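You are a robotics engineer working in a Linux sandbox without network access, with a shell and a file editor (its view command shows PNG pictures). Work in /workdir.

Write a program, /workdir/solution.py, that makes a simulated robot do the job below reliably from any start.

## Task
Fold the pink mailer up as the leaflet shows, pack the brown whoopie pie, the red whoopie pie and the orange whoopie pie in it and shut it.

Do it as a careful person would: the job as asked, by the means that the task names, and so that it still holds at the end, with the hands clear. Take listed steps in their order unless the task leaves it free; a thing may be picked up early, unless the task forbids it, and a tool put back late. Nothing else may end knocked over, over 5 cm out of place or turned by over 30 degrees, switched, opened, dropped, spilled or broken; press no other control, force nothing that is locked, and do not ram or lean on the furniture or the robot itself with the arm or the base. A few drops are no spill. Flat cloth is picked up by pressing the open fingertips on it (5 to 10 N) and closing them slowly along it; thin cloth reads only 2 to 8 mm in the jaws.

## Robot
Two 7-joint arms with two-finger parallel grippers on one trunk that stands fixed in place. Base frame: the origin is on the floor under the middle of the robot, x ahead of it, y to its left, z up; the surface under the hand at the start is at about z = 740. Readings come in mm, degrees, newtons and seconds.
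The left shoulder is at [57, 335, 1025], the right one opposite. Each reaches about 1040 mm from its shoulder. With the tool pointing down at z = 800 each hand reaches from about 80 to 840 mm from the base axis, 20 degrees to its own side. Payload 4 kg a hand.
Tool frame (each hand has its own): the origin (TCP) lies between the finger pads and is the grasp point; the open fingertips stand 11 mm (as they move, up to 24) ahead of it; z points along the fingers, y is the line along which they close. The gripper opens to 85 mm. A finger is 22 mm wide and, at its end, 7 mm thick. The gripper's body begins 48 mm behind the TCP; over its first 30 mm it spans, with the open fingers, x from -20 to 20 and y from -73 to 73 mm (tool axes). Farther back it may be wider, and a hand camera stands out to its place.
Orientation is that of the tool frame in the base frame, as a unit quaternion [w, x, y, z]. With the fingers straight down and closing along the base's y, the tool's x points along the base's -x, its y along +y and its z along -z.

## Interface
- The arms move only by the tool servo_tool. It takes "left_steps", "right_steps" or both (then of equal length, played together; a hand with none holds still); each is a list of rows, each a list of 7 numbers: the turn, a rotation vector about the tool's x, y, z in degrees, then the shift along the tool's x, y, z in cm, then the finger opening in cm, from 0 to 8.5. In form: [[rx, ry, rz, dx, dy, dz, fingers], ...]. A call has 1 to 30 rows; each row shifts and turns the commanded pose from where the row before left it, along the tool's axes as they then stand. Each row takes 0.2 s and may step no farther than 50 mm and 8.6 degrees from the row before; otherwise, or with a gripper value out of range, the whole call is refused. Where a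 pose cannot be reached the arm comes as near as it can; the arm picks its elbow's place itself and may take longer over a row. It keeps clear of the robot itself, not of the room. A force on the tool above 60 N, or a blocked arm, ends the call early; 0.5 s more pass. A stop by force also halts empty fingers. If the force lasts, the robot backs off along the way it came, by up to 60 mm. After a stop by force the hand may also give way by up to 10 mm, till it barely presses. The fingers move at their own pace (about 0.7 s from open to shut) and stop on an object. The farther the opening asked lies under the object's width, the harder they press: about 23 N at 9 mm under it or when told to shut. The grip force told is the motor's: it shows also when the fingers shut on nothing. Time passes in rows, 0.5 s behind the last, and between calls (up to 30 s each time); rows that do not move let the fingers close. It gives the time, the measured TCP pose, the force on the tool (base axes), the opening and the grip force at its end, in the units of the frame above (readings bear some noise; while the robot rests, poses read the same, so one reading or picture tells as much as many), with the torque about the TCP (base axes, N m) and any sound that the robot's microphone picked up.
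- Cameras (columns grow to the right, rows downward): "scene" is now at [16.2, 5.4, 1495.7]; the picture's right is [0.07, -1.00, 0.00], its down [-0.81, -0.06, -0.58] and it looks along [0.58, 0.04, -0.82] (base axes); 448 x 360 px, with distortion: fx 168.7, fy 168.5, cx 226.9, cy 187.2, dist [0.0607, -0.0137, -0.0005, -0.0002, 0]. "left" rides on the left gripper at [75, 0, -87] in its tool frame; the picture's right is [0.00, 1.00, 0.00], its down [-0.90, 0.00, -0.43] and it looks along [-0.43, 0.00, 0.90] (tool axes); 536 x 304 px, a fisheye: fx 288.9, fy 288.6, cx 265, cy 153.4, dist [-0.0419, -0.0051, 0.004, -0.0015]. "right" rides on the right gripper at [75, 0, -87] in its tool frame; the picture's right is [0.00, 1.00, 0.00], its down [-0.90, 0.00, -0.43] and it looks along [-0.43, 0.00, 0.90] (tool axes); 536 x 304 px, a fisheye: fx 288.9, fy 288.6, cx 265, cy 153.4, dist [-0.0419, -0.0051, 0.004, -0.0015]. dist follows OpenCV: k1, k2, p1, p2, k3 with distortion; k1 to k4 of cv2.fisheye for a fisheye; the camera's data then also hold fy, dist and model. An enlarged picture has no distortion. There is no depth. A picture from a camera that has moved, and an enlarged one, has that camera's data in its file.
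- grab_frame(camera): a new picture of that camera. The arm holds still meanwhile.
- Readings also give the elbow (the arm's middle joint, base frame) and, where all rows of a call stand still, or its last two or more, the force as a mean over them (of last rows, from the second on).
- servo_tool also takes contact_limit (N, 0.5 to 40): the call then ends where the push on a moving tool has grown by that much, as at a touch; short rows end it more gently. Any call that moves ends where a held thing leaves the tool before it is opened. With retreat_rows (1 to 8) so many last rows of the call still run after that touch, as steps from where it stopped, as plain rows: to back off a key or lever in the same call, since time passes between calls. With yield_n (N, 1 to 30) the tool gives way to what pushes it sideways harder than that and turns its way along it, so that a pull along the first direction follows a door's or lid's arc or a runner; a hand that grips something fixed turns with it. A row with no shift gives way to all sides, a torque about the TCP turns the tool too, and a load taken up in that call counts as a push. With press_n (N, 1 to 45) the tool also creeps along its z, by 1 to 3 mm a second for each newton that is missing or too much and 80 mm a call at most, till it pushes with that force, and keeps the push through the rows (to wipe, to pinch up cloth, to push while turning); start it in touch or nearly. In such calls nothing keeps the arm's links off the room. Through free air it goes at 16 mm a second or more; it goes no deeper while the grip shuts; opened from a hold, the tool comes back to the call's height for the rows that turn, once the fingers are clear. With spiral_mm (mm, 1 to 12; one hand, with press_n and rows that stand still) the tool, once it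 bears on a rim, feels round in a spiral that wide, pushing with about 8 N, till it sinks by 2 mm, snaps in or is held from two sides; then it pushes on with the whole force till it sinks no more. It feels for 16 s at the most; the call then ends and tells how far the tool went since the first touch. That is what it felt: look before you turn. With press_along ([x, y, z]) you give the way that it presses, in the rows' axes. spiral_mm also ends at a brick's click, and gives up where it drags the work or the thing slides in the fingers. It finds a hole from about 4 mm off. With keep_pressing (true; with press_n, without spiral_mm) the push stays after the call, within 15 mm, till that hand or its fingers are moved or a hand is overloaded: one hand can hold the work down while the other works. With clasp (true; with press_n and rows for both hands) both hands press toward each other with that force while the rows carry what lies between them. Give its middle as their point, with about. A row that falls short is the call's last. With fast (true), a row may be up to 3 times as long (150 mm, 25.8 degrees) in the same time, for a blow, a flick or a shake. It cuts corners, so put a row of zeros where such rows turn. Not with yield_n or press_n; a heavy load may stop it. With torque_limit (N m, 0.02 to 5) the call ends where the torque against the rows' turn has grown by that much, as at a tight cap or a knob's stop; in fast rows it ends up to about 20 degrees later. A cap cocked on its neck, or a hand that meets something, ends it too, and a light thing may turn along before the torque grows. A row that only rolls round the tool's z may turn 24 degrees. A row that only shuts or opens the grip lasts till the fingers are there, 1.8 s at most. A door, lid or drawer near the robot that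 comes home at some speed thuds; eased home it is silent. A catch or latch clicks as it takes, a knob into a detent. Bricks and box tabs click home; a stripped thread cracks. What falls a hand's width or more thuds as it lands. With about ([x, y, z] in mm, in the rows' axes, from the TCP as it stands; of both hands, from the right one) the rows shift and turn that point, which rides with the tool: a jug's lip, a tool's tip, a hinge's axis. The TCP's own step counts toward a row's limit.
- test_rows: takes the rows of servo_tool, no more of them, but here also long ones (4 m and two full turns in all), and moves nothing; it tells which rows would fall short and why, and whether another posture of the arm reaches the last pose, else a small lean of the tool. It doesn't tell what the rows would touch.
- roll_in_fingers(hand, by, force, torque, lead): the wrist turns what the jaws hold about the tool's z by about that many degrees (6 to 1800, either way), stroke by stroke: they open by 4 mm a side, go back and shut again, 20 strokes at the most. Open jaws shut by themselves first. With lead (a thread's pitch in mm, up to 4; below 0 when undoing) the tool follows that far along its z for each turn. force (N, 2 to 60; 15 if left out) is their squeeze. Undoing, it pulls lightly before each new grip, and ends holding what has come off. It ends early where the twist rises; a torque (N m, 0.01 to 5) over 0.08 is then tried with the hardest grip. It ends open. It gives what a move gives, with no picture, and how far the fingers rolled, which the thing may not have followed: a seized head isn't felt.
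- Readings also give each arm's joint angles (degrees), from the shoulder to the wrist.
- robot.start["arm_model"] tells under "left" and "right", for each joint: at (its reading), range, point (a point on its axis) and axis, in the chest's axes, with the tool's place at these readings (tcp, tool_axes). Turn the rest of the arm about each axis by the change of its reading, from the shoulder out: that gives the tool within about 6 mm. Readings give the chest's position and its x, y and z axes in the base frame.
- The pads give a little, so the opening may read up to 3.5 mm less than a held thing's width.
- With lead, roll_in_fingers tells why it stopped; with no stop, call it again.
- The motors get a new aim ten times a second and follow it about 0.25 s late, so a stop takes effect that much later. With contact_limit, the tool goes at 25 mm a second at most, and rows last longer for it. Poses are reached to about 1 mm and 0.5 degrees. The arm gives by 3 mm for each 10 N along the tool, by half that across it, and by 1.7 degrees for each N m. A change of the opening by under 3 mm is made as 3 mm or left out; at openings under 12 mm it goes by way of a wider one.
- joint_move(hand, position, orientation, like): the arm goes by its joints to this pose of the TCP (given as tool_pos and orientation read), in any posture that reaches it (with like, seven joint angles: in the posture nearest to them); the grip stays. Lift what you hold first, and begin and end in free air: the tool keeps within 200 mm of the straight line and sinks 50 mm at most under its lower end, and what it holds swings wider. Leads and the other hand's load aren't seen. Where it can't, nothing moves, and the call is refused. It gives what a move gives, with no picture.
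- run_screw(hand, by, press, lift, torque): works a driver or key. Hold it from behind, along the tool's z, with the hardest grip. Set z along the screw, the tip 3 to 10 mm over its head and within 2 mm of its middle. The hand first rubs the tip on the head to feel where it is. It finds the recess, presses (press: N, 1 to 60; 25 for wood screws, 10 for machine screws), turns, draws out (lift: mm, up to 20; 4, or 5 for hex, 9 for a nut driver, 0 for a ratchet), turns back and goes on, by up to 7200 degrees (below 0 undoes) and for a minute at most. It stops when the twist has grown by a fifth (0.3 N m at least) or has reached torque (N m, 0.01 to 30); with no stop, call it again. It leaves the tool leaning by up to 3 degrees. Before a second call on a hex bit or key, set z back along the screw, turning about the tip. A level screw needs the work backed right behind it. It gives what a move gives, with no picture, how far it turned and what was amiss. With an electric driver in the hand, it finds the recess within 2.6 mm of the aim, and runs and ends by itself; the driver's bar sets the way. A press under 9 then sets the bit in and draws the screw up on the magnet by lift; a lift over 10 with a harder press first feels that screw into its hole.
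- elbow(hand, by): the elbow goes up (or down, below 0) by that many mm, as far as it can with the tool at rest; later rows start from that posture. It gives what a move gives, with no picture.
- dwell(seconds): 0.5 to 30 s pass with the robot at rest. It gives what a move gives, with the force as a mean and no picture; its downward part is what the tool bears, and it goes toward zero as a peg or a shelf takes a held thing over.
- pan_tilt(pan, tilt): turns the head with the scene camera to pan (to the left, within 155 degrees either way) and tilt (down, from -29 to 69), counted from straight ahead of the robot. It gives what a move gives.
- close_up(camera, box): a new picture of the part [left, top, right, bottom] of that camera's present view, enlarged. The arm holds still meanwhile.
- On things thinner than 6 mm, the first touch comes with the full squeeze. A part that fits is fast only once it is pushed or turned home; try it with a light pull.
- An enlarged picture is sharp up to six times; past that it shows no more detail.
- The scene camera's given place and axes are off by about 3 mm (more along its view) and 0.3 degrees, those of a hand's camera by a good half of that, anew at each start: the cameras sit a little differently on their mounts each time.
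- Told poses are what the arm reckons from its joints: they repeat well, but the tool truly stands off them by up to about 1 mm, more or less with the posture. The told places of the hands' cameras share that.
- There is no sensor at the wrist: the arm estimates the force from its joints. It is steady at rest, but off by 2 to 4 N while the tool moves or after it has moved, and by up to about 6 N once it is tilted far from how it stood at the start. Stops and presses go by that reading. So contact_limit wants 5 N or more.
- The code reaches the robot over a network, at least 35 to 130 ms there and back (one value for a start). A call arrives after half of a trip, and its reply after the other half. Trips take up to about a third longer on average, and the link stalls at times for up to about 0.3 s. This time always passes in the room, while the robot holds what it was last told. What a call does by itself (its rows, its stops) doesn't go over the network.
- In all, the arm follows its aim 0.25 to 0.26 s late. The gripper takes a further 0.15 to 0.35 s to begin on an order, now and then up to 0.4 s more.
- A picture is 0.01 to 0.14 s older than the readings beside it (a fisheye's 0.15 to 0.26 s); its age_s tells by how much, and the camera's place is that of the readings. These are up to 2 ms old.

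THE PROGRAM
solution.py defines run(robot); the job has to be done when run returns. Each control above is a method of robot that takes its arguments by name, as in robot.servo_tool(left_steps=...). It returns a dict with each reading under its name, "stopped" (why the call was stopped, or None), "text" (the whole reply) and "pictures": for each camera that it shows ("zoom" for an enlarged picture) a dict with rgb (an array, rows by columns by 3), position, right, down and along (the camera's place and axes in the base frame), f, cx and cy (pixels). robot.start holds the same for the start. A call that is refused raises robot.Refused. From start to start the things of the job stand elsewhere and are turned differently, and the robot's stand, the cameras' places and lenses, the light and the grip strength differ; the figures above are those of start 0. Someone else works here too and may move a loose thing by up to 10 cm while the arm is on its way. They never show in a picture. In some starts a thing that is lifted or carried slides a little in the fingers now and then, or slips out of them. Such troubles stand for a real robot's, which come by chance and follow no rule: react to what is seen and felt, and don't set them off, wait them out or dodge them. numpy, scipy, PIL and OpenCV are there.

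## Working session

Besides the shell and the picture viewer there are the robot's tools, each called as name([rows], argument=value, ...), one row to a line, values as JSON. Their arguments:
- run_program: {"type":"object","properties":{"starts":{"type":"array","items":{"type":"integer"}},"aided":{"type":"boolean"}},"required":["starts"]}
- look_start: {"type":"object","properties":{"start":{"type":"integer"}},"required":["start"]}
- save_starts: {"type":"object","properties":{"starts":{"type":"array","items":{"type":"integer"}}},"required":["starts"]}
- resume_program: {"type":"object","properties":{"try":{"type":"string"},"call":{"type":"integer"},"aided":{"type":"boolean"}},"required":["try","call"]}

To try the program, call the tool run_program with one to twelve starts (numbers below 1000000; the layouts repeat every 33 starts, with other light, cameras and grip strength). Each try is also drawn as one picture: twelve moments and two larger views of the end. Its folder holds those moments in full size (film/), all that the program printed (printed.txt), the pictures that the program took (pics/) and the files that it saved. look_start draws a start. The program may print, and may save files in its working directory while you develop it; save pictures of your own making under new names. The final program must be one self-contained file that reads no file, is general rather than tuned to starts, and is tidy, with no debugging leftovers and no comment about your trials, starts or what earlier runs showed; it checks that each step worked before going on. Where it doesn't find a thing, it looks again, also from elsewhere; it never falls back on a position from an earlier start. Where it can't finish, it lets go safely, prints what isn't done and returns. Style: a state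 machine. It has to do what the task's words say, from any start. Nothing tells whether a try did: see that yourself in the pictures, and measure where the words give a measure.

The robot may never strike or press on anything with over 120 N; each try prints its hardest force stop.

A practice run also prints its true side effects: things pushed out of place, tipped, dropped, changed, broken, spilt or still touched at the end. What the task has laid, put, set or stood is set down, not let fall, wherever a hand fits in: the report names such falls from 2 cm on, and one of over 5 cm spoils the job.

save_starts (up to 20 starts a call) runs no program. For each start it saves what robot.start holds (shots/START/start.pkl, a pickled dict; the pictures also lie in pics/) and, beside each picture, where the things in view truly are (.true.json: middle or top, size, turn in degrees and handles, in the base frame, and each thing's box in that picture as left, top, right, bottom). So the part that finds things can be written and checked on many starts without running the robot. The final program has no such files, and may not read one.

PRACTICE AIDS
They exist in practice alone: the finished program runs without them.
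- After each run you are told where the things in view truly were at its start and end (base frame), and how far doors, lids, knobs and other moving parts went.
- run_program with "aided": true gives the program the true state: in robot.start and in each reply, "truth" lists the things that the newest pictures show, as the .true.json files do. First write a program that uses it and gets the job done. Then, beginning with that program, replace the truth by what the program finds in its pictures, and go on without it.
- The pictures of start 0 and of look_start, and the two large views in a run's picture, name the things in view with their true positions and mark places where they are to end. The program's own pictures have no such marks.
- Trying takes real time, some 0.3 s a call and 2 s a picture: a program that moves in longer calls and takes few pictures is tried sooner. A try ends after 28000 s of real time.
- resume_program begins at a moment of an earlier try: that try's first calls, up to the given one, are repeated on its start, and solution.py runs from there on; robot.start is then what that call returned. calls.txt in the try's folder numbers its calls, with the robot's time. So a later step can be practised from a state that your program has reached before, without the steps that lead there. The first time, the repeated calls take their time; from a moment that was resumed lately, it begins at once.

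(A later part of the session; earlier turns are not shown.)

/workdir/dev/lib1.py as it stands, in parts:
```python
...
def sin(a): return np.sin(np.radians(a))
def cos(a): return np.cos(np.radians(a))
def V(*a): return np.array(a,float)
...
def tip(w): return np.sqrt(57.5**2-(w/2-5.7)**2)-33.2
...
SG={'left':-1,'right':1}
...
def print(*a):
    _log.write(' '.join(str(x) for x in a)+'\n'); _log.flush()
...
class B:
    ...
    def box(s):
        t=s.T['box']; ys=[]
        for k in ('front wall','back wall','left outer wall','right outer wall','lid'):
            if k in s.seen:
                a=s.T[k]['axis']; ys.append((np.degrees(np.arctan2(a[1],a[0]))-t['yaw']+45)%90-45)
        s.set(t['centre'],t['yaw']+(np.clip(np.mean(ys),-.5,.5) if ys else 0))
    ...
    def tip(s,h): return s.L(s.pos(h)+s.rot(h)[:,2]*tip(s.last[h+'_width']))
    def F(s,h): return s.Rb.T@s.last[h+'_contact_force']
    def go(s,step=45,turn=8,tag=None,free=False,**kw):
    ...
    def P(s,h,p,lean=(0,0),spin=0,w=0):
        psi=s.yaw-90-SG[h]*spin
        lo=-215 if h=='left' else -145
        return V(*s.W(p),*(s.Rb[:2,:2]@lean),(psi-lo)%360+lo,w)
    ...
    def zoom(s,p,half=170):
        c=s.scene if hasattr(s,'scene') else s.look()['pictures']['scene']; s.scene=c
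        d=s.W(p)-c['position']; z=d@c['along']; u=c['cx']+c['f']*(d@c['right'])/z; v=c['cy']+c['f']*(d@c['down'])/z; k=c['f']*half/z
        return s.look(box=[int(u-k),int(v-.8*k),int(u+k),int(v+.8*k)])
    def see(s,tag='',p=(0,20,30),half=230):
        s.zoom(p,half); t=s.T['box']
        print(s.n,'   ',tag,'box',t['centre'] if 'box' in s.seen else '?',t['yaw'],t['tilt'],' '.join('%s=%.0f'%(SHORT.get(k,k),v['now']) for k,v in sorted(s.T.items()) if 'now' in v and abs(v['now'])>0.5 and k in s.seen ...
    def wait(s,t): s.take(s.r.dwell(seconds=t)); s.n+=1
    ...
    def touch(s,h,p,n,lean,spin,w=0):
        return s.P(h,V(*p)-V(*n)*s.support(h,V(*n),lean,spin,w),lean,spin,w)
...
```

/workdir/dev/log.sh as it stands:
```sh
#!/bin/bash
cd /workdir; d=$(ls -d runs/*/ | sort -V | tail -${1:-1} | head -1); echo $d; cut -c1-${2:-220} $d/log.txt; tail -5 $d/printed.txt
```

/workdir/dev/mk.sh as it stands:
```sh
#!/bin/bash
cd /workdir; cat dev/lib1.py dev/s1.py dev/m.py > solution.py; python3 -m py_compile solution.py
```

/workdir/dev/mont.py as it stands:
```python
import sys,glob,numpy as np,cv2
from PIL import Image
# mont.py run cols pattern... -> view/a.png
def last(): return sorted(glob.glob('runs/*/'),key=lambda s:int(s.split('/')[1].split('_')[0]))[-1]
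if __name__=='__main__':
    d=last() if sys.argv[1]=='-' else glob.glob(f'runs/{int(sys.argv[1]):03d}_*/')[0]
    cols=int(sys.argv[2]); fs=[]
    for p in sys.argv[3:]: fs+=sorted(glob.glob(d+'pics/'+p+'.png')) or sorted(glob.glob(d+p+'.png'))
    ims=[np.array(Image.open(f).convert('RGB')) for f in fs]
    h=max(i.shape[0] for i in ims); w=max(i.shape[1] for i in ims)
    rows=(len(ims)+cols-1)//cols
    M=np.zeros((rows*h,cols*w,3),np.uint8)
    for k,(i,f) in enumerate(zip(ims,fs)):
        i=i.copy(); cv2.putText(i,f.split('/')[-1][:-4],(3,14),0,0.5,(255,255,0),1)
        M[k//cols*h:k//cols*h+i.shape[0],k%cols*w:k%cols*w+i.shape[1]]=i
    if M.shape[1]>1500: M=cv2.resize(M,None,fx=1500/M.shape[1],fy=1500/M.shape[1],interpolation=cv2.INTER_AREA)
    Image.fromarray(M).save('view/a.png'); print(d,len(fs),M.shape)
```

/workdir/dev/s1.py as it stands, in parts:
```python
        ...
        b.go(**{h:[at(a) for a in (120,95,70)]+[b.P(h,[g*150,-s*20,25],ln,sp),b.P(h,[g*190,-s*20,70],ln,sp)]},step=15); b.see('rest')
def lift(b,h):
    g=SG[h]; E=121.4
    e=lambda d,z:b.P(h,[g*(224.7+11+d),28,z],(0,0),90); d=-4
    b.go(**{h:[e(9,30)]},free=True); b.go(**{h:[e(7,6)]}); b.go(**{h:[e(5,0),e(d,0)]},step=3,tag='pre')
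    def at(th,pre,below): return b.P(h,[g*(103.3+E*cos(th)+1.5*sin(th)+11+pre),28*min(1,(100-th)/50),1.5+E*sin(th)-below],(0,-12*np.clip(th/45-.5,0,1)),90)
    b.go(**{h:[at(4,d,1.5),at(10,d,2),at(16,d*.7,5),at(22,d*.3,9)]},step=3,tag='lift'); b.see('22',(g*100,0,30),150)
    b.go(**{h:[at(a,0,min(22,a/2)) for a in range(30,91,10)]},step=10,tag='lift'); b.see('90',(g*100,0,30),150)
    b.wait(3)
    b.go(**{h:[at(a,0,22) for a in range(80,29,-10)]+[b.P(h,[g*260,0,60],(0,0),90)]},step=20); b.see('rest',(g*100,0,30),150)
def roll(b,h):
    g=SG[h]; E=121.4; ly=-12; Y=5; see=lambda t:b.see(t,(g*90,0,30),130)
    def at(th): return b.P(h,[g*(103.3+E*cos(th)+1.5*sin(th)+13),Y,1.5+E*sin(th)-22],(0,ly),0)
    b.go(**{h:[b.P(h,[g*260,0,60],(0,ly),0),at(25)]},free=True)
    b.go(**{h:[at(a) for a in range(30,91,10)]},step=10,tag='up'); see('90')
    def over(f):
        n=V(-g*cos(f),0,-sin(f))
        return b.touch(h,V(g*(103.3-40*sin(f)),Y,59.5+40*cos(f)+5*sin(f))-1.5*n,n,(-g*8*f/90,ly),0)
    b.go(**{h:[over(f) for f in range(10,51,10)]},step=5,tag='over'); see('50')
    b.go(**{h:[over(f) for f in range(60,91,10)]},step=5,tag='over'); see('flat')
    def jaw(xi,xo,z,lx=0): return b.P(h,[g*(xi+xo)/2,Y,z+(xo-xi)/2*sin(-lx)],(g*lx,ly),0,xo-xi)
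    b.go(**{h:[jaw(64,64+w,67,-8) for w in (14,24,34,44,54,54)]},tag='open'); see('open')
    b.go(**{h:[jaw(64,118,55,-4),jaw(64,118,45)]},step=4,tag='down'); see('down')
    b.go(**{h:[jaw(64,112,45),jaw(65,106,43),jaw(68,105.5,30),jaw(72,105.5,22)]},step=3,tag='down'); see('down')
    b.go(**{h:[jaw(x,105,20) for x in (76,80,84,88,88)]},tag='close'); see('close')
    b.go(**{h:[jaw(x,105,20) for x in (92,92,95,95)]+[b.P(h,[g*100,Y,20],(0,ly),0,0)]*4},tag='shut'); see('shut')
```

resume_program(try="030_start17", call=104, aided=true)

```text
start 17: the program ran to its end; ended at 261 s after 29 calls; force stops 0; side effects: pie box is still touched; pie box right back ear is still touched; picture: runs/032_start17/film.png
truly, at the start (base frame, mm): pink mailer middle [457.0, -144.0, 741.0], turned -88.0 degrees; brown whoopie pie middle [658.0, 90.0, 766.0], turned 121.0 degrees; pink mailer inside top [461.0, -144.0, 743.0], turned -88.0 degrees; red whoopie pie middle [599.0, 150.0, 766.0], turned 135.0 degrees; orange whoopie pie middle [540.0, 209.0, 766.0], turned 149.0 degrees; berry cream round middle [670.0, 328.0, 750.0], turned 90.0 degrees; pink mailer right outer wall middle [461.0, -277.0, 741.0], turned to -0.0 degrees (shut 90.0, open 0.0); pink mailer right back ear middle [539.0, -265.0, 741.0], turned to 0.0 degrees (shut 90.0, open 0.0); pink mailer right wall top middle [461.0, -309.0, 741.0], turned to -0.0 degrees (shut 90.0, open 0.0); serving board middle [599.0, 150.0, 745.0], turned 135.0 degrees; vanilla cream round middle [671.0, 412.0, 750.0], turned 90.0 degrees; pink mailer back wall middle [538.0, -142.0, 741.0], turned to -0.0 degrees (shut 90.0, open 0.0); pink mailer right inner wall middle [462.0, -341.0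, 741.0], turned to -0.0 degrees (shut 90.0, open 0.0); pink mailer right front ear middle [381.0, -269.0, 741.0], turned to -0.0 degrees (shut 90.0, open 0.0); pink mailer right lid wing middle [620.0, -253.0, 741.0], turned to 0.0 degrees (shut 90.0, open 0.0); pink mailer front wall middle [377.0, -147.0, 741.0], turned to 0.0 degrees (shut 90.0, open 0.0)
truly, at the end (base frame, mm): pink mailer middle [500.0, -194.0, 741.0], turned -93.0 degrees; brown whoopie pie middle [658.0, 90.0, 766.0], turned 121.0 degrees; pink mailer inside top [504.0, -194.0, 743.0], turned -93.0 degrees; red whoopie pie middle [599.0, 150.0, 766.0], turned 135.0 degrees; orange whoopie pie middle [540.0, 209.0, 766.0], turned 149.0 degrees; pink mailer right back ear middle [528.0, -295.0, 772.0], turned to 91.1 degrees (shut 90.0, open 0.0); pink mailer right front ear middle [461.0, -297.0, 773.0], turned to 77.1 degrees (shut 90.0, open 0.0); pink mailer right outer wall middle [494.0, -326.0, 742.0], turned to 0.0 degrees (shut 90.0, open 0.0); pink mailer left front ear middle [470.0, -90.0, 773.0], turned to 82.3 degrees (shut 90.0, open 0.0); pink mailer left back ear middle [537.0, -91.0, 771.0], turned to 79.3 degrees (shut 90.0, open 0.0); pink mailer front wall middle [443.0, -191.0, 770.0], turned to 79.5 degrees (shut 90.0, open 0.0); pink mailer back wall middle [555.0, -196.0, 770.0], turned to 83.3 degrees (shut 90.0, open 0.0); pink mailer right wall top middle [493.0, -359.0, 742.0], turned to 0.1 degrees (shut 90.0, open 0.0); pink mailer left outer wall middle [506.0, -61.0, 742.0], turned to 0.1 degrees (shut 90.0, open 0.0); pink mailer right lid wing middle [568.0, -310.0, 847.0], turned to 0.0 degrees (shut 90.0, open 0.0); pink mailer right inner wall middle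 [492.0, -390.0, 742.0], turned to 0.3 degrees (shut 90.0, open 0.0)
truly, parts that move: pink mailer right outer wall turns from 90 (shut) to 0 (open) degrees: -0 at the start, -0 to -0 on the way, 0 at the end; pink mailer right back ear turns from 90 (shut) to 0 (open) degrees: 0 at the start, 0 to 91.1 on the way, 91.1 at the end; pink mailer right wall top turns from 90 (shut) to 0 (open) degrees: -0 at the start, -0 to 0.2 on the way, 0.1 at the end; pink mailer back wall turns from 90 (shut) to 0 (open) degrees: -0 at the start, -0 to 83.5 on the way, 83.3 at the end; pink mailer right inner wall turns from 90 (shut) to 0 (open) degrees: -0 at the start, -0 to 0.3 on the way, 0.3 at the end; pink mailer right front ear turns from 90 (shut) to 0 (open) degrees: -0 at the start, -0 to 81.2 on the way, 77.1 at the end; pink mailer right lid wing turns from 90 (shut) to 0 (open) degrees: 0 at the start, 0 to 0 on the way, 0 at the end; pink mailer front wall turns from 90 (shut) to 0 (open) degrees: 0 at the start, 0 to 81.8 on the way, 79.5 at the end
```

```bash
cd /workdir && dev/log.sh 1 150; python3 dev/mont.py - 4 '*zoom'
```

```text
runs/032_start17/
2      box [499.0, -193.0, 741.0] -92.0 0 B=83 F=82 Lbe=79 Lfe=82 Lid=-10
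5 pre r t218 tip [235.   28.5  -0.1] err [ 3.2  0.3 -0.1] F [ 2.4  0.9 -0.2] w 0.0 17.1 q7 59.9 
6 lift r t222 tip [226.4  28.3  37.3] err [ 0.1  0.2 -0.7] F [0.7 0.3 0.4] w 0.0 21.6 q7 61.4 
7     22 box [500.0, -193.0, 741.0] -92.0 0 B=83 F=82 Lbe=79 Lfe=82 Lid=-10 Rbe=81
8 lift r t227 tip [115.9   5.5 100.7] err [ 0.2 -0.2 -0.2] F [-0.7 -0.2  0.7] w 0.0 22.3 q7 41.1 
9     90 box [500.0, -193.0, 741.0] -92.0 0 B=83 F=82 Lbe=79 Lfe=82 Lid=-10 Rbe=81 Rfe=81
12     rest box [500.0, -193.0, 741.0] -92.0 0 B=83 F=82 Lbe=79 Lfe=82 Lid=-10
14 up r t242 tip [118.3   4.7 102. ] err [ 0.5 -0.3  1.1] F [-0.8 -0.7  0.4] w 0.0 22.1 q7 117.1 
15     90 box [500.0, -193.0, 741.0] -92.0 0 B=83 F=82 Lbe=79 Lfe=82 Lid=-10 Rbe=81 Rfe=81
16 over r t246 tip [77.7  4.3 96.8] err [-0.1 -0.9  1.4] F [ 1.1  0.6 -0.3] w 0.0 21.5 q7 108.1 
17     50 box [500.0, -194.0, 741.0] -92.0 0 B=83 F=82 Lbe=79 Lfe=82 Lid=-10 Rbe=81 Rfe=81
18 over r t248 tip [63.3  4.7 71. ] err [ 0.1 -0.5  1.8] F [ 0.4  0.3 -0.5] w 0.0 21.8 q7 101.1 
19     flat box [500.0, -194.0, 741.0] -92.0 0 B=83 F=82 Lbe=79 Lfe=82 Lid=-10 Rbe=81 Rfe=81
20 open r t250 tip [90.3  4.5 72.1] err [-0.6 -0.6  1.3] F [-0.5  1.5  0.8] w 54.1 0.1 q7 103.1 
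21     open box [500.0, -194.0, 741.0] -93.0 0 B=83 F=82 Lbe=79 Lfe=82 Lid=-10 Rbe=81 Rfe=81
22 down r t252 tip [90.   5.5 46.7] err [-1.   0.4  1.6] F [-0.6  0.2  0.3] w 54.1 0.1 q7 104.8 
23     down box [500.0, -194.0, 741.0] -93.0 0 B=83 F=82 Lbe=79 Lfe=82 Lid=-10 Rbe=81 Rfe=81
24 down r t256 tip [88.3  5.3 22.8] err [-0.4  0.3  0.9] F [0.2 2.4 0.6] w 32.9 0.0 q7 100.9 
25     down box [500.0, -194.0, 741.0] -93.0 0 B=84 F=80 Lbe=79 Lfe=82 Rbe=87 Rfe=79
26 close r t258 tip [96.5  5.2 21. ] err [-0.   0.1  1. ] F [0.1 1.3 1.1] w 16.8 0.0 q7 101.5 
27     close box [500.0, -194.0, 741.0] -93.0 0 B=84 F=80 Lbe=79 Lfe=82 Rbe=87 Rfe=77
28 shut r t260 tip [100.    5.   21.3] err [-0.1 -0.1  1.4] F [ 1.  -3.2  2.5] w 3.2 21.7 q7 101.7 
29     shut box [500.0, -194.0, 741.0] -93.0 0 B=83 F=80 Lbe=79 Lfe=82 Rbe=91 Rfe=77
runs/032_start17/ 13 (1199, 1500, 3)
```

```bash
cd /workdir && cat > dev/m.py <<'E'
def main(b):
    b.see(); b.box(); h=R; g=1; E=121.4
    def ang(t):
        b.zoom((150,0,0),120); print('   ',t,'F',b.F(h),'X %.1f z %.1f'%(b.tip(h)[0]-11,b.tip(h)[2]),[b.T['right '+k]['now'] for k in ('outer wall','wall top','inner wall')])
    at=lambda d,z: b.P(h,[103.3+np.sqrt(E*E-z*z)+11+d,28,z],(0,0),90)
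    b.go(right=[at(9,30)],free=True)
    for pre,zs in ((5,(8,14)),(5,(8,16,22)),(5,(10,20,30,40,50,60))):
        b.go(right=[at(8,6)]); b.go(right=[at(5,-.2)],step=3); b.go(right=[at(-pre,-.2)],step=2); ang('pre')
        for z in zs: b.go(right=[at(-pre,z)],step=3); ang('lift')
        b.go(right=[at(0,z),at(14,z)],step=4); b.wait(1); ang('rest')
E
dev/mk.sh
```

```text
(no output)
```

resume_program(try="030_start17", call=104, aided=true)

```text
start 17: the program ran to its end; ended at 256 s after 46 calls; force stops 0; side effects: pie box is still touched; picture: runs/033_start17/film.png
truly, at the start (base frame, mm): pink mailer middle [457.0, -144.0, 741.0], turned -88.0 degrees; brown whoopie pie middle [658.0, 90.0, 766.0], turned 121.0 degrees; pink mailer inside top [461.0, -144.0, 743.0], turned -88.0 degrees; red whoopie pie middle [599.0, 150.0, 766.0], turned 135.0 degrees; orange whoopie pie middle [540.0, 209.0, 766.0], turned 149.0 degrees; berry cream round middle [670.0, 328.0, 750.0], turned 90.0 degrees; pink mailer right outer wall middle [461.0, -277.0, 741.0], turned to -0.0 degrees (shut 90.0, open 0.0); pink mailer right back ear middle [539.0, -265.0, 741.0], turned to 0.0 degrees (shut 90.0, open 0.0); pink mailer right wall top middle [461.0, -309.0, 741.0], turned to -0.0 degrees (shut 90.0, open 0.0); serving board middle [599.0, 150.0, 745.0], turned 135.0 degrees; vanilla cream round middle [671.0, 412.0, 750.0], turned 90.0 degrees; pink mailer back wall middle [538.0, -142.0, 741.0], turned to -0.0 degrees (shut 90.0, open 0.0); pink mailer right inner wall middle [462.0, -341.0, 741.0], turned to -0.0 degrees (shut 90.0, open 0.0); pink mailer right front ear middle [381.0, -269.0, 741.0], turned to -0.0 degrees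 (shut 90.0, open 0.0); pink mailer right lid wing middle [620.0, -253.0, 741.0], turned to 0.0 degrees (shut 90.0, open 0.0); pink mailer front wall middle [377.0, -147.0, 741.0], turned to 0.0 degrees (shut 90.0, open 0.0)
truly, at the end (base frame, mm): pink mailer middle [500.0, -193.0, 741.0], turned -92.0 degrees; brown whoopie pie middle [658.0, 90.0, 766.0], turned 121.0 degrees; red whoopie pie middle [599.0, 150.0, 766.0], turned 135.0 degrees; orange whoopie pie middle [540.0, 209.0, 766.0], turned 149.0 degrees; pink mailer left front ear middle [471.0, -89.0, 772.0], turned to 82.3 degrees (shut 90.0, open 0.0); pink mailer left back ear middle [537.0, -91.0, 771.0], turned to 79.3 degrees (shut 90.0, open 0.0); pink mailer front wall middle [444.0, -191.0, 770.0], turned to 81.8 degrees (shut 90.0, open 0.0); pink mailer back wall middle [555.0, -196.0, 770.0], turned to 83.3 degrees (shut 90.0, open 0.0); pink mailer left outer wall middle [506.0, -61.0, 742.0], turned to 0.1 degrees (shut 90.0, open 0.0); pink mailer right inner wall middle [491.0, -389.0, 744.0], turned to -0.7 degrees (shut 90.0, open 0.0); pink mailer right wall top middle [493.0, -358.0, 744.0], turned to -1.1 degrees (shut 90.0, open 0.0); pink mailer lid middle [573.0, -196.0, 847.0], turned to -10.1 degrees (shut 90.0, open 0.0); pink mailer left wall top middle [507.0, -29.0, 742.0], turned to 0.0 degrees (shut 90.0, open 0.0); pink mailer left lid wing middle [578.0, -84.0, 847.0], turned to 0.1 degrees (shut 90.0, open 0.0); pink mailer right lid wing middle [568.0, -310.0, 847.0], turned to 0.0 degrees (shut 90.0, open 0.0); pink mailer right outer wall middle [494.0, -326.0, 743.0], turned to 2.1 degrees (shut 90.0, open 0.0)
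truly, parts that move: pink mailer right outer wall turns from 90 (shut) to 0 (open) degrees: -0 at the start, -0 to 17.3 on the way, 2.1 at the end; pink mailer right back ear turns from 90 (shut) to 0 (open) degrees: 0 at the start, 0 to 80.9 on the way, 80.9 at the end; pink mailer right wall top turns from 90 (shut) to 0 (open) degrees: -0 at the start, -1.1 to 14.3 on the way, -1.1 at the end; pink mailer back wall turns from 90 (shut) to 0 (open) degrees: -0 at the start, -0 to 83.3 on the way, 83.3 at the end; pink mailer right inner wall turns from 90 (shut) to 0 (open) degrees: -0 at the start, -0.7 to 13.2 on the way, -0.7 at the end; pink mailer right front ear turns from 90 (shut) to 0 (open) degrees: -0 at the start, -0 to -0 on the way, -0 at the end; pink mailer right lid wing turns from 90 (shut) to 0 (open) degrees: 0 at the start, 0 to 0 on the way, 0 at the end; pink mailer front wall turns from 90 (shut) to 0 (open) degrees: 0 at the start, 0 to 81.8 on the way, 81.8 at the end
```

```bash
cd /workdir && dev/log.sh 1 150
```

```text
runs/033_start17/
2      box [499.0, -193.0, 741.0] -92.0 0 B=83 F=82 Lbe=79 Lfe=82 Lid=-10
    pre F [4.9 0.1 1.4] X 224.0 z -0.3 [0.0, -0.0, -0.0]
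    lift F [ 4.1  0.1 -0.9] X 223.7 z 7.8 [2.5, 1.3, 1.0]
    lift F [5.1 0.1 1.2] X 223.0 z 13.6 [3.2, 3.7, 3.3]
    rest F [ 0.6 -0.9 -0.5] X 238.5 z 14.0 [0.2, 0.9, 1.0]
    pre F [6.7 0.1 3.3] X 224.4 z -0.0 [0.2, 0.8, 1.0]
    lift F [ 5.3  0.4 -0.8] X 224.1 z 7.5 [2.7, 2.1, 1.8]
    lift F [5.8 2.6 0. ] X 222.5 z 15.9 [3.5, 5.5, 5.1]
    lift F [ 5.1  2.  -0.3] X 221.4 z 21.7 [3.9, 7.9, 7.5]
    rest F [-0.4 -1.  -0.1] X 236.7 z 21.6 [0.0, 0.4, 0.5]
    pre F [ 7.  -0.8  3. ] X 224.6 z -0.0 [0.0, 0.3, 0.5]
    lift F [ 5.7 -0.1 -0.5] X 224.0 z 9.0 [2.6, 2.4, 2.1]
    lift F [6.3 0.5 1. ] X 222.1 z 19.5 [2.7, 7.5, 7.1]
    lift F [ 4.7 -0.5  0.9] X 219.6 z 29.6 [5.6, 9.6, 9.1]
    lift F [3.2 2.  1. ] X 215.3 z 40.3 [8.8, 12.0, 11.3]
    lift F [ 4.7 -0.   0.8] X 211.1 z 49.3 [12.5, 13.4, 12.5]
    lift F [2.2 0.2 0.6] X 205.7 z 59.2 [17.3, 14.3, 13.2]
    rest F [-0.4  0.4  0.9] X 223.2 z 58.5 [17.3, -1.1, -0.7]
```

```bash
cd /workdir
python3 - <<'E'
s=open('dev/s1.py').read()
a=s.index('def lift('); e=s.index('def roll(')
s=s[:a]+'''def lift(b,h):
    g=SG[h]; E=121.4
    def at(th,r): return b.P(h,[g*(103.3+r*cos(th)+1.5*sin(th)+11),28*min(1,(100-th)/50),r*sin(th)-.3],(0,-12*np.clip(th/45-.7,0,1)),90)
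    b.go(**{h:[at(12,E+14)]},free=True)
    for last in (0,1):
        b.go(**{h:[at(3,E+8)]}); b.go(**{h:[at(0,E+5)]},step=3); b.go(**{h:[at(0,E-5)]},step=2,tag='pre')
        if not last: b.go(**{h:[at(7,E-5),at(7,E+12)]},step=3)
    b.go(**{h:[at(a,E-5.5) for a in range(5,36,5)]},step=4,tag='lift'); b.see('35',(g*100,0,30),150)
    b.go(**{h:[at(42,111),at(50,105),at(60,100),at(75,100),at(90,100)]},step=8,tag='lift'); b.see('90',(g*100,0,30),150)
    b.wait(3)
    b.go(**{h:[at(a,105) for a in range(80,29,-10)]+[b.P(h,[g*260,0,60],(0,0),90)]},step=20); b.see('rest',(g*100,0,30),150)
'''+s[e:]
open('dev/s1.py','w').write(s)
E
cat > dev/m.py <<'E'
def main(b):
    b.see(); b.box(); lift(b,R); roll(b,R)
E
dev/mk.sh
```

```text
(no output)
```

resume_program(try="030_start17", call=104, aided=true)

```text
start 17: the program ran to its end; ended at 268 s after 34 calls; force stops 0; side effects: pie box is still touched; pie box right back ear is still touched; picture: runs/034_start17/film.png
truly, at the start (base frame, mm): pink mailer middle [457.0, -144.0, 741.0], turned -88.0 degrees; brown whoopie pie middle [658.0, 90.0, 766.0], turned 121.0 degrees; pink mailer inside top [461.0, -144.0, 743.0], turned -88.0 degrees; red whoopie pie middle [599.0, 150.0, 766.0], turned 135.0 degrees; orange whoopie pie middle [540.0, 209.0, 766.0], turned 149.0 degrees; berry cream round middle [670.0, 328.0, 750.0], turned 90.0 degrees; pink mailer right outer wall middle [461.0, -277.0, 741.0], turned to -0.0 degrees (shut 90.0, open 0.0); pink mailer right back ear middle [539.0, -265.0, 741.0], turned to 0.0 degrees (shut 90.0, open 0.0); pink mailer right wall top middle [461.0, -309.0, 741.0], turned to -0.0 degrees (shut 90.0, open 0.0); serving board middle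 [599.0, 150.0, 745.0], turned 135.0 degrees; vanilla cream round middle [671.0, 412.0, 750.0], turned 90.0 degrees; pink mailer back wall middle [538.0, -142.0, 741.0], turned to -0.0 degrees (shut 90.0, open 0.0); pink mailer right inner wall middle [462.0, -341.0, 741.0], turned to -0.0 degrees (shut 90.0, open 0.0); pink mailer right front ear middle [381.0, -269.0, 741.0], turned to -0.0 degrees (shut 90.0, open 0.0); pink mailer right lid wing middle [620.0, -253.0, 741.0], turned to 0.0 degrees (shut 90.0, open 0.0); pink mailer front wall middle [377.0, -147.0, 741.0], turned to 0.0 degrees (shut 90.0, open 0.0)
truly, at the end (base frame, mm): pink mailer middle [500.0, -194.0, 741.0], turned -93.0 degrees; brown whoopie pie middle [658.0, 90.0, 766.0], turned 121.0 degrees; pink mailer inside top [504.0, -194.0, 743.0], turned -93.0 degrees; red whoopie pie middle [599.0, 150.0, 766.0], turned 135.0 degrees; orange whoopie pie middle [540.0, 209.0, 766.0], turned 149.0 degrees; pink mailer right back ear middle [528.0, -295.0, 772.0], turned to 91.0 degrees (shut 90.0, open 0.0); pink mailer right front ear middle [461.0, -297.0, 773.0], turned to 77.9 degrees (shut 90.0, open 0.0); pink mailer right outer wall middle [494.0, -325.0, 751.0], turned to 19.7 degrees (shut 90.0, open 0.0); pink mailer left front ear middle [470.0, -90.0, 773.0], turned to 82.3 degrees (shut 90.0, open 0.0); pink mailer right wall top middle [493.0, -354.0, 764.0], turned to 31.8 degrees (shut 90.0, open 0.0); pink mailer left back ear middle [538.0, -91.0, 772.0], turned to 79.3 degrees (shut 90.0, open 0.0); pink mailer front wall middle [443.0, -191.0, 770.0], turned to 79.4 degrees (shut 90.0, open 0.0); pink mailer back wall middle [555.0, -196.0, 770.0], turned to 83.0 degrees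 (shut 90.0, open 0.0); pink mailer right inner wall middle [492.0, -373.0, 788.0], turned to -0.2 degrees (shut 90.0, open 0.0); pink mailer left outer wall middle [506.0, -61.0, 742.0], turned to 0.1 degrees (shut 90.0, open 0.0); pink mailer right lid wing middle [568.0, -310.0, 847.0], turned to 0.0 degrees (shut 90.0, open 0.0)
truly, parts that move: pink mailer right outer wall turns from 90 (shut) to 0 (open) degrees: -0 at the start, -0 to 46.9 on the way, 19.7 at the end; pink mailer right back ear turns from 90 (shut) to 0 (open) degrees: 0 at the start, 0 to 91 on the way, 91 at the end; pink mailer right wall top turns from 90 (shut) to 0 (open) degrees: -0 at the start, -0 to 64.6 on the way, 31.8 at the end; pink mailer back wall turns from 90 (shut) to 0 (open) degrees: -0 at the start, -0 to 83.3 on the way, 83 at the end; pink mailer right inner wall turns from 90 (shut) to 0 (open) degrees: -0 at the start, -0.6 to 14.2 on the way, -0.2 at the end; pink mailer right front ear turns from 90 (shut) to 0 (open) degrees: -0 at the start, -0 to 81.2 on the way, 77.9 at the end; pink mailer right lid wing turns from 90 (shut) to 0 (open) degrees: 0 at the start, 0 to 0 on the way, 0 at the end; pink mailer front wall turns from 90 (shut) to 0 (open) degrees: 0 at the start, 0 to 81.8 on the way, 79.4 at the end
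```

```bash
cd /workdir && dev/log.sh 1 150; python3 dev/mont.py - 4 '*zoom'
```

```text
runs/034_start17/
2      box [499.0, -193.0, 741.0] -92.0 0 B=83 F=82 Lbe=79 Lfe=82 Lid=-10
6 pre r t220 tip [234.9  28.3  -0.3] err [ 4.   0.2 -0. ] F [ 7.2 -0.4  2.3] w 0.0 16.8 q7 59.5 
10 pre r t227 tip [235.2  28.5  -0.1] err [4.3 0.4 0.2] F [7.5 0.  3. ] w 0.0 16.5 q7 59.2 
11 lift r t232 tip [209.8  28.1  65.1] err [-0.3 -0.  -1.1] F [3.6 0.  0.2] w 0.0 16.6 q7 60.9 
12     35 box [500.0, -193.0, 741.0] -92.0 0 B=83 F=82 Lbe=79 Lfe=82 Lid=-10 Ri=14 Ro=19 Rt=20
13 lift r t236 tip [114.    5.6  98.1] err [-1.8 -0.1 -1.6] F [-0.3  0.5  0.6] w 0.0 21.5 q7 40.8 
14     90 box [500.0, -193.0, 741.0] -92.0 0 B=83 F=82 Lbe=79 Lfe=82 Lid=-10 Rbe=81 Rfe=81 Ri=-1 Ro=8
17     rest box [500.0, -193.0, 741.0] -92.0 0 B=83 F=82 Lbe=79 Lfe=82 Lid=-10 Ri=-1 Ro=8 Rt=28
19 up r t251 tip [117.4   4.7 101.5] err [-0.4 -0.3  0.6] F [ 1.5 -0.6  0.5] w 0.0 21.6 q7 117.0 
20     90 box [500.0, -193.0, 741.0] -92.0 0 B=83 F=82 Lbe=79 Lfe=82 Rbe=81 Rfe=81 Ri=10 Ro=47 Rt=64
21 over r t254 tip [77.3  5.  95. ] err [-0.6 -0.1 -0.4] F [-0.3  0.3 -0.9] w 0.0 22.3 q7 108.7 
22     50 box [500.0, -194.0, 741.0] -92.0 0 B=83 F=82 Lbe=79 Lfe=82 Lid=-10 Rbe=81 Rfe=81 Ro=20
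23 over r t256 tip [62.3  5.4 69.6] err [-0.9  0.4  0.5] F [ 0.  -0.2  1.1] w 0.0 21.6 q7 101.8 
24     flat box [500.0, -194.0, 741.0] -92.0 0 B=83 F=82 Lbe=79 Lfe=82 Lid=-10 Rbe=81 Rfe=81 Ro=20
25 open r t258 tip [90.3  4.6 70.7] err [-0.6 -0.4 -0. ] F [-0.7 -0.  -0.2] w 54.1 0.2 q7 104.0 
26     open box [500.0, -194.0, 741.0] -92.0 0 B=83 F=82 Lbe=79 Lfe=82 Rbe=81 Rfe=81 Ro=20 Rt=32
27 down r t260 tip [90.9  5.6 45. ] err [-0.1  0.5 -0.1] F [ 0.  -0.7  0.1] w 54.1 0.0 q7 104.5 
28     down box [500.0, -194.0, 741.0] -92.0 0 B=83 F=82 Lbe=79 Lfe=82 Rbe=81 Rfe=81 Ro=20 Rt=32
29 down r t263 tip [88.4  6.2 21.8] err [-0.3  1.1 -0.3] F [0.2 1.3 0.9] w 34.7 0.8 q7 100.4 
30     down box [500.0, -194.0, 741.0] -92.0 0 B=83 F=81 Lbe=79 Lfe=82 Rbe=86 Rfe=79 Ro=20 Rt=32
31 close r t265 tip [96.   5.2 19.8] err [-0.5  0.1 -0.2] F [0.7 0.  0.5] w 17.2 0.3 q7 100.9 
32     close box [500.0, -194.0, 741.0] -93.0 0 B=83 F=79 Lbe=79 Lfe=82 Rbe=87 Rfe=78 Ro=20 Rt=32
33 shut r t268 tip [100.1   5.9  19.8] err [ 0.2  0.7 -0.1] F [ 2.4 -0.2  0.3] w 3.2 22.0 q7 101.2 
34     shut box [500.0, -194.0, 741.0] -93.0 0 B=83 F=79 Lbe=79 Lfe=82 Rbe=91 Rfe=78 Ro=20 Rt=32
runs/034_start17/ 13 (1199, 1500, 3)
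```

```bash
cd /workdir
python3 - <<'E'
s=open('dev/s1.py').read()
s=s[:s.index('def lift(')]+'''def lift(b,h):
    g=SG[h]; E=121.4; see=lambda t:b.see(t,(g*120,0,30),150)
    def at(th,r,l=0): return b.P(h,[g*(103.3+r*cos(th)+1.5*sin(th)+11*cos(l)),np.interp(th,(20,50),(28,0)),r*sin(th)-.3-11*sin(l)],(g*l,0),90)
    b.go(**{h:[at(12,E+14)]},free=True)
    for last in (0,1):
        b.go(**{h:[at(3,E+8)]}); b.go(**{h:[at(0,E+5)]},step=3); b.go(**{h:[at(0,E-5)]},step=2,tag='pre')
        if not last: b.go(**{h:[at(7,E-5),at(7,E+12)]},step=3)
    b.go(**{h:[at(4,116),at(9,116,20),at(15,114,38),at(22,106,45)]},step=3,turn=4,tag='lift'); see('22')
    b.go(**{h:[at(30,95,45),at(40,85,45),at(55,66,45)]},step=6,tag='lift'); see('55')
    b.go(**{h:[at(70,52,45),at(80,48,45),at(90,48,45)]},step=6,tag='lift'); see('90')
    b.wait(5)
    b.go(**{h:[at(a,48,45) for a in (75,60,45)]+[b.P(h,[g*210,0,40],(g*45,0),90)]},step=15); see('rest')
def roll(b,h):
    g=SG[h]; Y=3; see=lambda t:b.see(t,(g*90,0,30),130)
    def jaw(x,z,l,w,ly=None): return b.P(h,[g*(x-w/2*cos(l)),Y,z+w/2*sin(l)],(g*l,-12*(1-l/45)),0,w)
    b.go(**{h:[b.P(h,[g*215,0,70],(g*45,0),90),jaw(215,55,45,42)]},free=True)
    b.go(**{h:[jaw(190,32,45,42),jaw(140,34,45,42)]},step=10,tag='in'); see('in')
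    b.go(**{h:[jaw(122,42,45,42),jaw(104.8,46,45,42)]},step=5,tag='up'); see('up')
    b.go(**{h:[jaw(104.8,46,22,42)]},turn=4,tag='turn'); see('turn')
    b.go(**{h:[jaw(104.8,46,0,42)]},turn=4,tag='turn'); see('flat')
    b.go(**{h:[jaw(104.8,33,0,39),jaw(104.8,22,0,33)]},step=3,tag='down'); see('down')
    b.go(**{h:[jaw(104.8,20,0,w) for w in (29,25,21,17,17)]},tag='close'); see('close')
    b.go(**{h:[jaw(104.8,20,0,w) for w in (13,13,10,10)]+[b.P(h,[g*100,Y,20],(0,-12),0,0)]*4},tag='shut'); see('shut')
'''
open('dev/s1.py','w').write(s)
E
dev/mk.sh
```

```text
(no output)
```

resume_program(try="030_start17", call=104, aided=true)

```text
start 17: the program ran to its end; ended at 271 s after 34 calls; force stops 0; side effects: pie box is still touched; pie box right inner is still touched; picture: runs/035_start17/film.png
truly, at the start (base frame, mm): pink mailer middle [457.0, -144.0, 741.0], turned -88.0 degrees; brown whoopie pie middle [658.0, 90.0, 766.0], turned 121.0 degrees; pink mailer inside top [461.0, -144.0, 743.0], turned -88.0 degrees; red whoopie pie middle [599.0, 150.0, 766.0], turned 135.0 degrees; orange whoopie pie middle [540.0, 209.0, 766.0], turned 149.0 degrees; berry cream round middle [670.0, 328.0, 750.0], turned 90.0 degrees; pink mailer right outer wall middle [461.0, -277.0, 741.0], turned to -0.0 degrees (shut 90.0, open 0.0); pink mailer right back ear middle [539.0, -265.0, 741.0], turned to 0.0 degrees (shut 90.0, open 0.0); pink mailer right wall top middle [461.0, -309.0, 741.0], turned to -0.0 degrees (shut 90.0, open 0.0); serving board middle [599.0, 150.0, 745.0], turned 135.0 degrees; vanilla cream round middle [671.0, 412.0, 750.0], turned 90.0 degrees; pink mailer back wall middle [538.0, -142.0, 741.0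], turned to -0.0 degrees (shut 90.0, open 0.0); pink mailer right inner wall middle [462.0, -341.0, 741.0], turned to -0.0 degrees (shut 90.0, open 0.0); pink mailer right front ear middle [381.0, -269.0, 741.0], turned to -0.0 degrees (shut 90.0, open 0.0); pink mailer right lid wing middle [620.0, -253.0, 741.0], turned to 0.0 degrees (shut 90.0, open 0.0); pink mailer front wall middle [377.0, -147.0, 741.0], turned to 0.0 degrees (shut 90.0, open 0.0)
truly, at the end (base frame, mm): pink mailer middle [498.0, -193.0, 741.0], turned -94.0 degrees; brown whoopie pie middle [658.0, 90.0, 766.0], turned 121.0 degrees; pink mailer inside top [502.0, -193.0, 743.0], turned -94.0 degrees; red whoopie pie middle [599.0, 150.0, 766.0], turned 135.0 degrees; orange whoopie pie middle [540.0, 209.0, 766.0], turned 149.0 degrees; pink mailer right outer wall middle [492.0, -280.0, 766.0], turned to 123.3 degrees (shut 90.0, open 0.0); pink mailer right inner wall middle [492.0, -283.0, 808.0], turned to -113.9 degrees (shut 90.0, open 0.0); pink mailer right wall top middle [493.0, -261.0, 792.0], turned to 20.5 degrees (shut 90.0, open 0.0); pink mailer right back ear middle [557.0, -279.0, 768.0], turned to 146.3 degrees (shut 90.0, open 0.0); pink mailer right front ear middle [428.0, -269.0, 768.0], turned to 148.2 degrees (shut 90.0, open 0.0); pink mailer left front ear middle [448.0, -86.0, 776.0], turned to 82.3 degrees (shut 90.0, open 0.0); pink mailer front wall middle [425.0, -188.0, 760.0], turned to 40.4 degrees (shut 90.0, open 0.0); pink mailer left back ear middle [565.0, -94.0, 776.0], turned to 79.3 degrees (shut 90.0, open 0.0); pink mailer left outer wall middle [508.0, -61.0, 742.0], turned to 0.1 degrees (shut 90.0, open 0.0); pink mailer back wall middle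 [572.0, -199.0, 760.0], turned to 38.4 degrees (shut 90.0, open 0.0); pink mailer left wall top middle [511.0, -29.0, 742.0], turned to 0.0 degrees (shut 90.0, open 0.0)
truly, parts that move: pink mailer right outer wall turns from 90 (shut) to 0 (open) degrees: -0 at the start, -0 to 126.3 on the way, 123.3 at the end; pink mailer right back ear turns from 90 (shut) to 0 (open) degrees: 0 at the start, 0 to 158.1 on the way, 146.3 at the end; pink mailer right wall top turns from 90 (shut) to 0 (open) degrees: -0 at the start, -7.5 to 35.1 on the way, 20.5 at the end; pink mailer back wall turns from 90 (shut) to 0 (open) degrees: -0 at the start, -0 to 83.3 on the way, 38.4 at the end; pink mailer right inner wall turns from 90 (shut) to 0 (open) degrees: -0 at the start, -122.4 to 8.3 on the way, -113.9 at the end; pink mailer right front ear turns from 90 (shut) to 0 (open) degrees: -0 at the start, -0 to 158.8 on the way, 148.2 at the end; pink mailer right lid wing turns from 90 (shut) to 0 (open) degrees: 0 at the start, 0 to 0 on the way, 0 at the end; pink mailer front wall turns from 90 (shut) to 0 (open) degrees: 0 at the start, 0 to 81.8 on the way, 40.4 at the end
```

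```bash
cd /workdir && dev/log.sh 1 150; python3 dev/mont.py - 4 '*zoom'
```

```text
runs/035_start17/
2      box [499.0, -193.0, 741.0] -92.0 0 B=83 F=82 Lbe=79 Lfe=82 Lid=-10
6 pre r t220 tip [234.9  27.4  -0.3] err [ 4.  -0.7 -0. ] F [8.4 0.2 2.1] w 0.0 17.2 q7 59.4 
10 pre r t227 tip [235.2  28.   -0.1] err [ 4.3 -0.2  0.2] F [ 6.9 -1.1  4.7] w 0.0 16.5 q7 59.1 
11 lift r t232 tip [209.4  25.3  30.1] err [-0.4 -0.9 -1.6] F [ 0.  -1.2  0.9] w 0.0 16.7 q7 97.0 
12     22 box [500.0, -193.0, 741.0] -92.0 0 B=83 F=82 Lbe=79 Lfe=82 Lid=-10 Rbe=81 Ri=8 Ro=16 Rt=9
13 lift r t235 tip [149.1  -1.2  44.4] err [-1.1 -1.2 -1.6] F [-0.6 -1.3  0.6] w 0.0 21.6 q7 90.6 
14     55 box [498.0, -192.0, 741.0] -94.0 0 B=82 F=81 Lbe=79 Lfe=82 Rbe=81 Rfe=81 Ri=-3 Ro=55 Rt=-3
15 lift r t237 tip [112.2  -1.   38.4] err [-0.4 -1.  -1.5] F [0.9 0.4 1.2] w 0.0 21.3 q7 87.5 
16     90 box [498.0, -192.0, 741.0] -94.0 0 B=81 F=80 Lbe=79 Lfe=82 Rbe=90 Rfe=90 Ri=-4 Ro=90 Rt=-3
19     rest box [498.0, -193.0, 741.0] -94.0 0 B=81 F=80 Lbe=79 Lfe=82 Lid=-10 Rbe=81 Ri=-4 Ro=49 Rt=-3
21 in r t252 tip [126.9   2.6  49.6] err [ 0.8 -0.3 -0.3] F [3.6 0.6 3.7] w 50.4 0.8 q7 157.5 
22     in box [498.0, -193.0, 741.0] -94.0 0 B=80 F=80 Lbe=79 Lfe=82 Rbe=111 Rfe=110 Ri=-73 Ro=94 Rt=-8
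23 up r t254 tip [97.2  3.4 65.5] err [6.1 0.5 3.5] F [ 9.9 -0.9 12.9] w 52.0 3.8 q7 153.1 
24     up box [498.0, -193.0, 741.0] -94.0 0 B=68 F=69 Lbe=79 Lfe=82 Rbe=151 Rfe=152 Ri=-79 Ro=106 Rt=10
25 turn r t256 tip [90.3  8.3 62.1] err [4.5 5.5 6.8] F [ 9.8  8.4 16.9] w 51.5 3.7 q7 130.2 
26     turn box [498.0, -193.0, 741.0] -94.0 0 B=56 F=57 Lbe=79 Lfe=82 Rbe=158 Rfe=159 Ri=-86 Ro=116 Rt=23
27 turn r t258 tip [82.3  1.3 47.7] err [-1.4 -1.3  0.2] F [ 1.1 -1.7  5.3] w 52.0 3.0 q7 101.7 
28     flat box [498.0, -193.0, 741.0] -94.0 0 B=47 F=49 Lbe=79 Lfe=82 Rbe=150 Rfe=154 Ri=-91 Ro=120 Rt=33
29 down r t262 tip [89.5  1.1 28. ] err [ 1.2 -0.7  0.7] F [ 5.5 -0.4  8.2] w 64.4 4.4 q7 99.5 
30     down box [498.0, -193.0, 741.0] -94.0 0 B=40 F=41 Lbe=79 Lfe=82 Rbe=156 Rfe=157 Ri=-122 Ro=126 Rt=35
31 close r t263 tip [93.5  1.1 27.3] err [-2.8 -0.4  0.9] F [-0.7  1.8  5.8] w 65.1 6.2 q7 99.9 
32     close box [498.0, -193.0, 741.0] -94.0 0 B=38 F=39 Lbe=79 Lfe=82 Rbe=149 Rfe=150 Ri=-114 Ro=125 Rt=25
33 shut r t271 tip [97.3  0.9 26.8] err [-2.7 -0.6  0.5] F [-0.5  1.4  6. ] w 65.5 6.2 q7 100.4 
34     shut box [498.0, -193.0, 741.0] -94.0 0 B=38 F=40 Lbe=79 Lfe=82 Rbe=146 Rfe=148 Ri=-114 Ro=123 Rt=20
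runs/035_start17/ 13 (1199, 1500, 3)
```

```bash
cd /workdir
python3 - <<'E'
s=open('dev/s1.py').read()
a=s.index("    b.wait(5)\n    b.go(**{h:[at(a,48,45)"); e=s.index('def roll(')
s=s[:a]+'''    b.wait(5)
    def over(f):
        n=V(-g*cos(f),0,-sin(f))
        return b.touch(h,V(g*(103.3-38*sin(f)),0,59.5+38*cos(f)+4*sin(f))-1.5*n,n,(g*np.interp(f,(0,60),(45,25)),0),90)
    b.go(**{h:[over(f) for f in range(0,46,15)]},step=6,tag='over'); see('45')
    b.go(**{h:[over(f) for f in range(55,86,10)]},step=6,tag='over'); see('85'); b.wait(6)
    b.go(**{h:[over(f) for f in range(70,-1,-20)]+[b.P(h,[g*215,0,80],(g*45,0),90)]},step=15); see('rest')
'''+s[e:]
a=s.index("    b.go(**{h:[b.P(h,[g*215,0,70]"); e=s.index("    b.go(**{h:[jaw(104.8,33")
s=s[:a]+'''    b.go(**{h:[jaw(225,55,50,0),jaw(225,50,50,48)]},free=True)
    b.go(**{h:[jaw(200,36,50,48),jaw(160,38,50,48)]},step=10,tag='in'); see('in')
    b.go(**{h:[jaw(130,46,50,48),jaw(104.8,47,50,48)]},step=5,tag='up'); see('up')
    b.go(**{h:[jaw(104.8,46,22,45)]},turn=4,tag='turn'); see('turn')
    b.go(**{h:[jaw(104.8,46,0,42)]},turn=4,tag='turn'); see('flat')
'''+s[e:]
s=s.replace("-12*(1-l/45)","-12*(1-l/50)")
open('dev/s1.py','w').write(s)
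E
dev/mk.sh
```

```text
(no output)
```

resume_program(try="030_start17", call=104, aided=true)

```text
start 17: the program ran to its end; ended at 281 s after 39 calls; force stops 0; side effects: pie box is still touched; pie box right side is still touched; pie box right inner is still touched; picture: runs/036_start17/film.png
truly, at the start (base frame, mm): pink mailer middle [457.0, -144.0, 741.0], turned -88.0 degrees; brown whoopie pie middle [658.0, 90.0, 766.0], turned 121.0 degrees; pink mailer inside top [461.0, -144.0, 743.0], turned -88.0 degrees; red whoopie pie middle [599.0, 150.0, 766.0], turned 135.0 degrees; orange whoopie pie middle [540.0, 209.0, 766.0], turned 149.0 degrees; berry cream round middle [670.0, 328.0, 750.0], turned 90.0 degrees; pink mailer right outer wall middle [461.0, -277.0, 741.0], turned to -0.0 degrees (shut 90.0, open 0.0); pink mailer right back ear middle [539.0, -265.0, 741.0], turned to 0.0 degrees (shut 90.0, open 0.0); pink mailer right wall top middle [461.0, -309.0, 741.0], turned to -0.0 degrees (shut 90.0, open 0.0); serving board middle [599.0, 150.0, 745.0], turned 135.0 degrees; vanilla cream round middle [671.0, 412.0, 750.0], turned 90.0 degrees; pink mailer back wall middle [538.0, -142.0, 741.0], turned to -0.0 degrees (shut 90.0, open 0.0); pink mailer right inner wall middle [462.0, -341.0, 741.0], turned to -0.0 degrees (shut 90.0, open 0.0); pink mailer right front ear middle [381.0, -269.0, 741.0], turned to -0.0 degrees (shut 90.0, open 0.0); pink mailer right lid wing middle [620.0, -253.0, 741.0], turned to 0.0 degrees (shut 90.0, open 0.0); pink mailer front wall middle [377.0, -147.0, 741.0], turned to 0.0 degrees (shut 90.0, open 0.0)
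truly, at the end (base frame, mm): pink mailer middle [499.0, -193.0, 741.0], turned -94.0 degrees; brown whoopie pie middle [658.0, 90.0, 766.0], turned 121.0 degrees; pink mailer inside top [503.0, -194.0, 743.0], turned -94.0 degrees; red whoopie pie middle [599.0, 150.0, 766.0], turned 135.0 degrees; orange whoopie pie middle [540.0, 209.0, 766.0], turned 149.0 degrees; pink mailer right inner wall middle [492.0, -290.0, 774.0], turned to 111.6 degrees (shut 90.0, open 0.0); pink mailer right outer wall middle [492.0, -296.0, 771.0], turned to 90.1 degrees (shut 90.0, open 0.0); pink mailer right wall top middle [492.0, -293.0, 801.0], turned to 68.4 degrees (shut 90.0, open 0.0); pink mailer right back ear middle [525.0, -295.0, 772.0], turned to 89.6 degrees (shut 90.0, open 0.0); pink mailer right front ear middle [459.0, -291.0, 772.0], turned to 89.6 degrees (shut 90.0, open 0.0); pink mailer left front ear middle [472.0, -88.0, 772.0], turned to 82.2 degrees (shut 90.0, open 0.0); pink mailer left back ear middle [540.0, -92.0, 772.0], turned to 79.2 degrees (shut 90.0, open 0.0); pink mailer front wall middle [443.0, -189.0, 770.0], turned to 81.3 degrees (shut 90.0, open 0.0); pink mailer back wall middle [555.0, -197.0, 770.0], turned to 81.3 degrees (shut 90.0, open 0.0); pink mailer left outer wall middle [508.0, -61.0, 742.0], turned to 0.9 degrees (shut 90.0, open 0.0); pink mailer right lid wing middle [567.0, -311.0, 846.0], turned to 0.0 degrees (shut 90.0, open 0.0)
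truly, parts that move: pink mailer right outer wall turns from 90 (shut) to 0 (open) degrees: -0 at the start, -0 to 91.1 on the way, 90.1 at the end; pink mailer right back ear turns from 90 (shut) to 0 (open) degrees: 0 at the start, 0 to 94.7 on the way, 89.6 at the end; pink mailer right wall top turns from 90 (shut) to 0 (open) degrees: -0 at the start, -2.4 to 69.6 on the way, 68.4 at the end; pink mailer back wall turns from 90 (shut) to 0 (open) degrees: -0 at the start, -0 to 83.3 on the way, 81.3 at the end; pink mailer right inner wall turns from 90 (shut) to 0 (open) degrees: -0 at the start, -3.2 to 111.6 on the way, 111.6 at the end; pink mailer right front ear turns from 90 (shut) to 0 (open) degrees: -0 at the start, -0 to 94.5 on the way, 89.6 at the end; pink mailer right lid wing turns from 90 (shut) to 0 (open) degrees: 0 at the start, 0 to 0 on the way, 0 at the end; pink mailer front wall turns from 90 (shut) to 0 (open) degrees: 0 at the start, 0 to 81.8 on the way, 81.3 at the end
```

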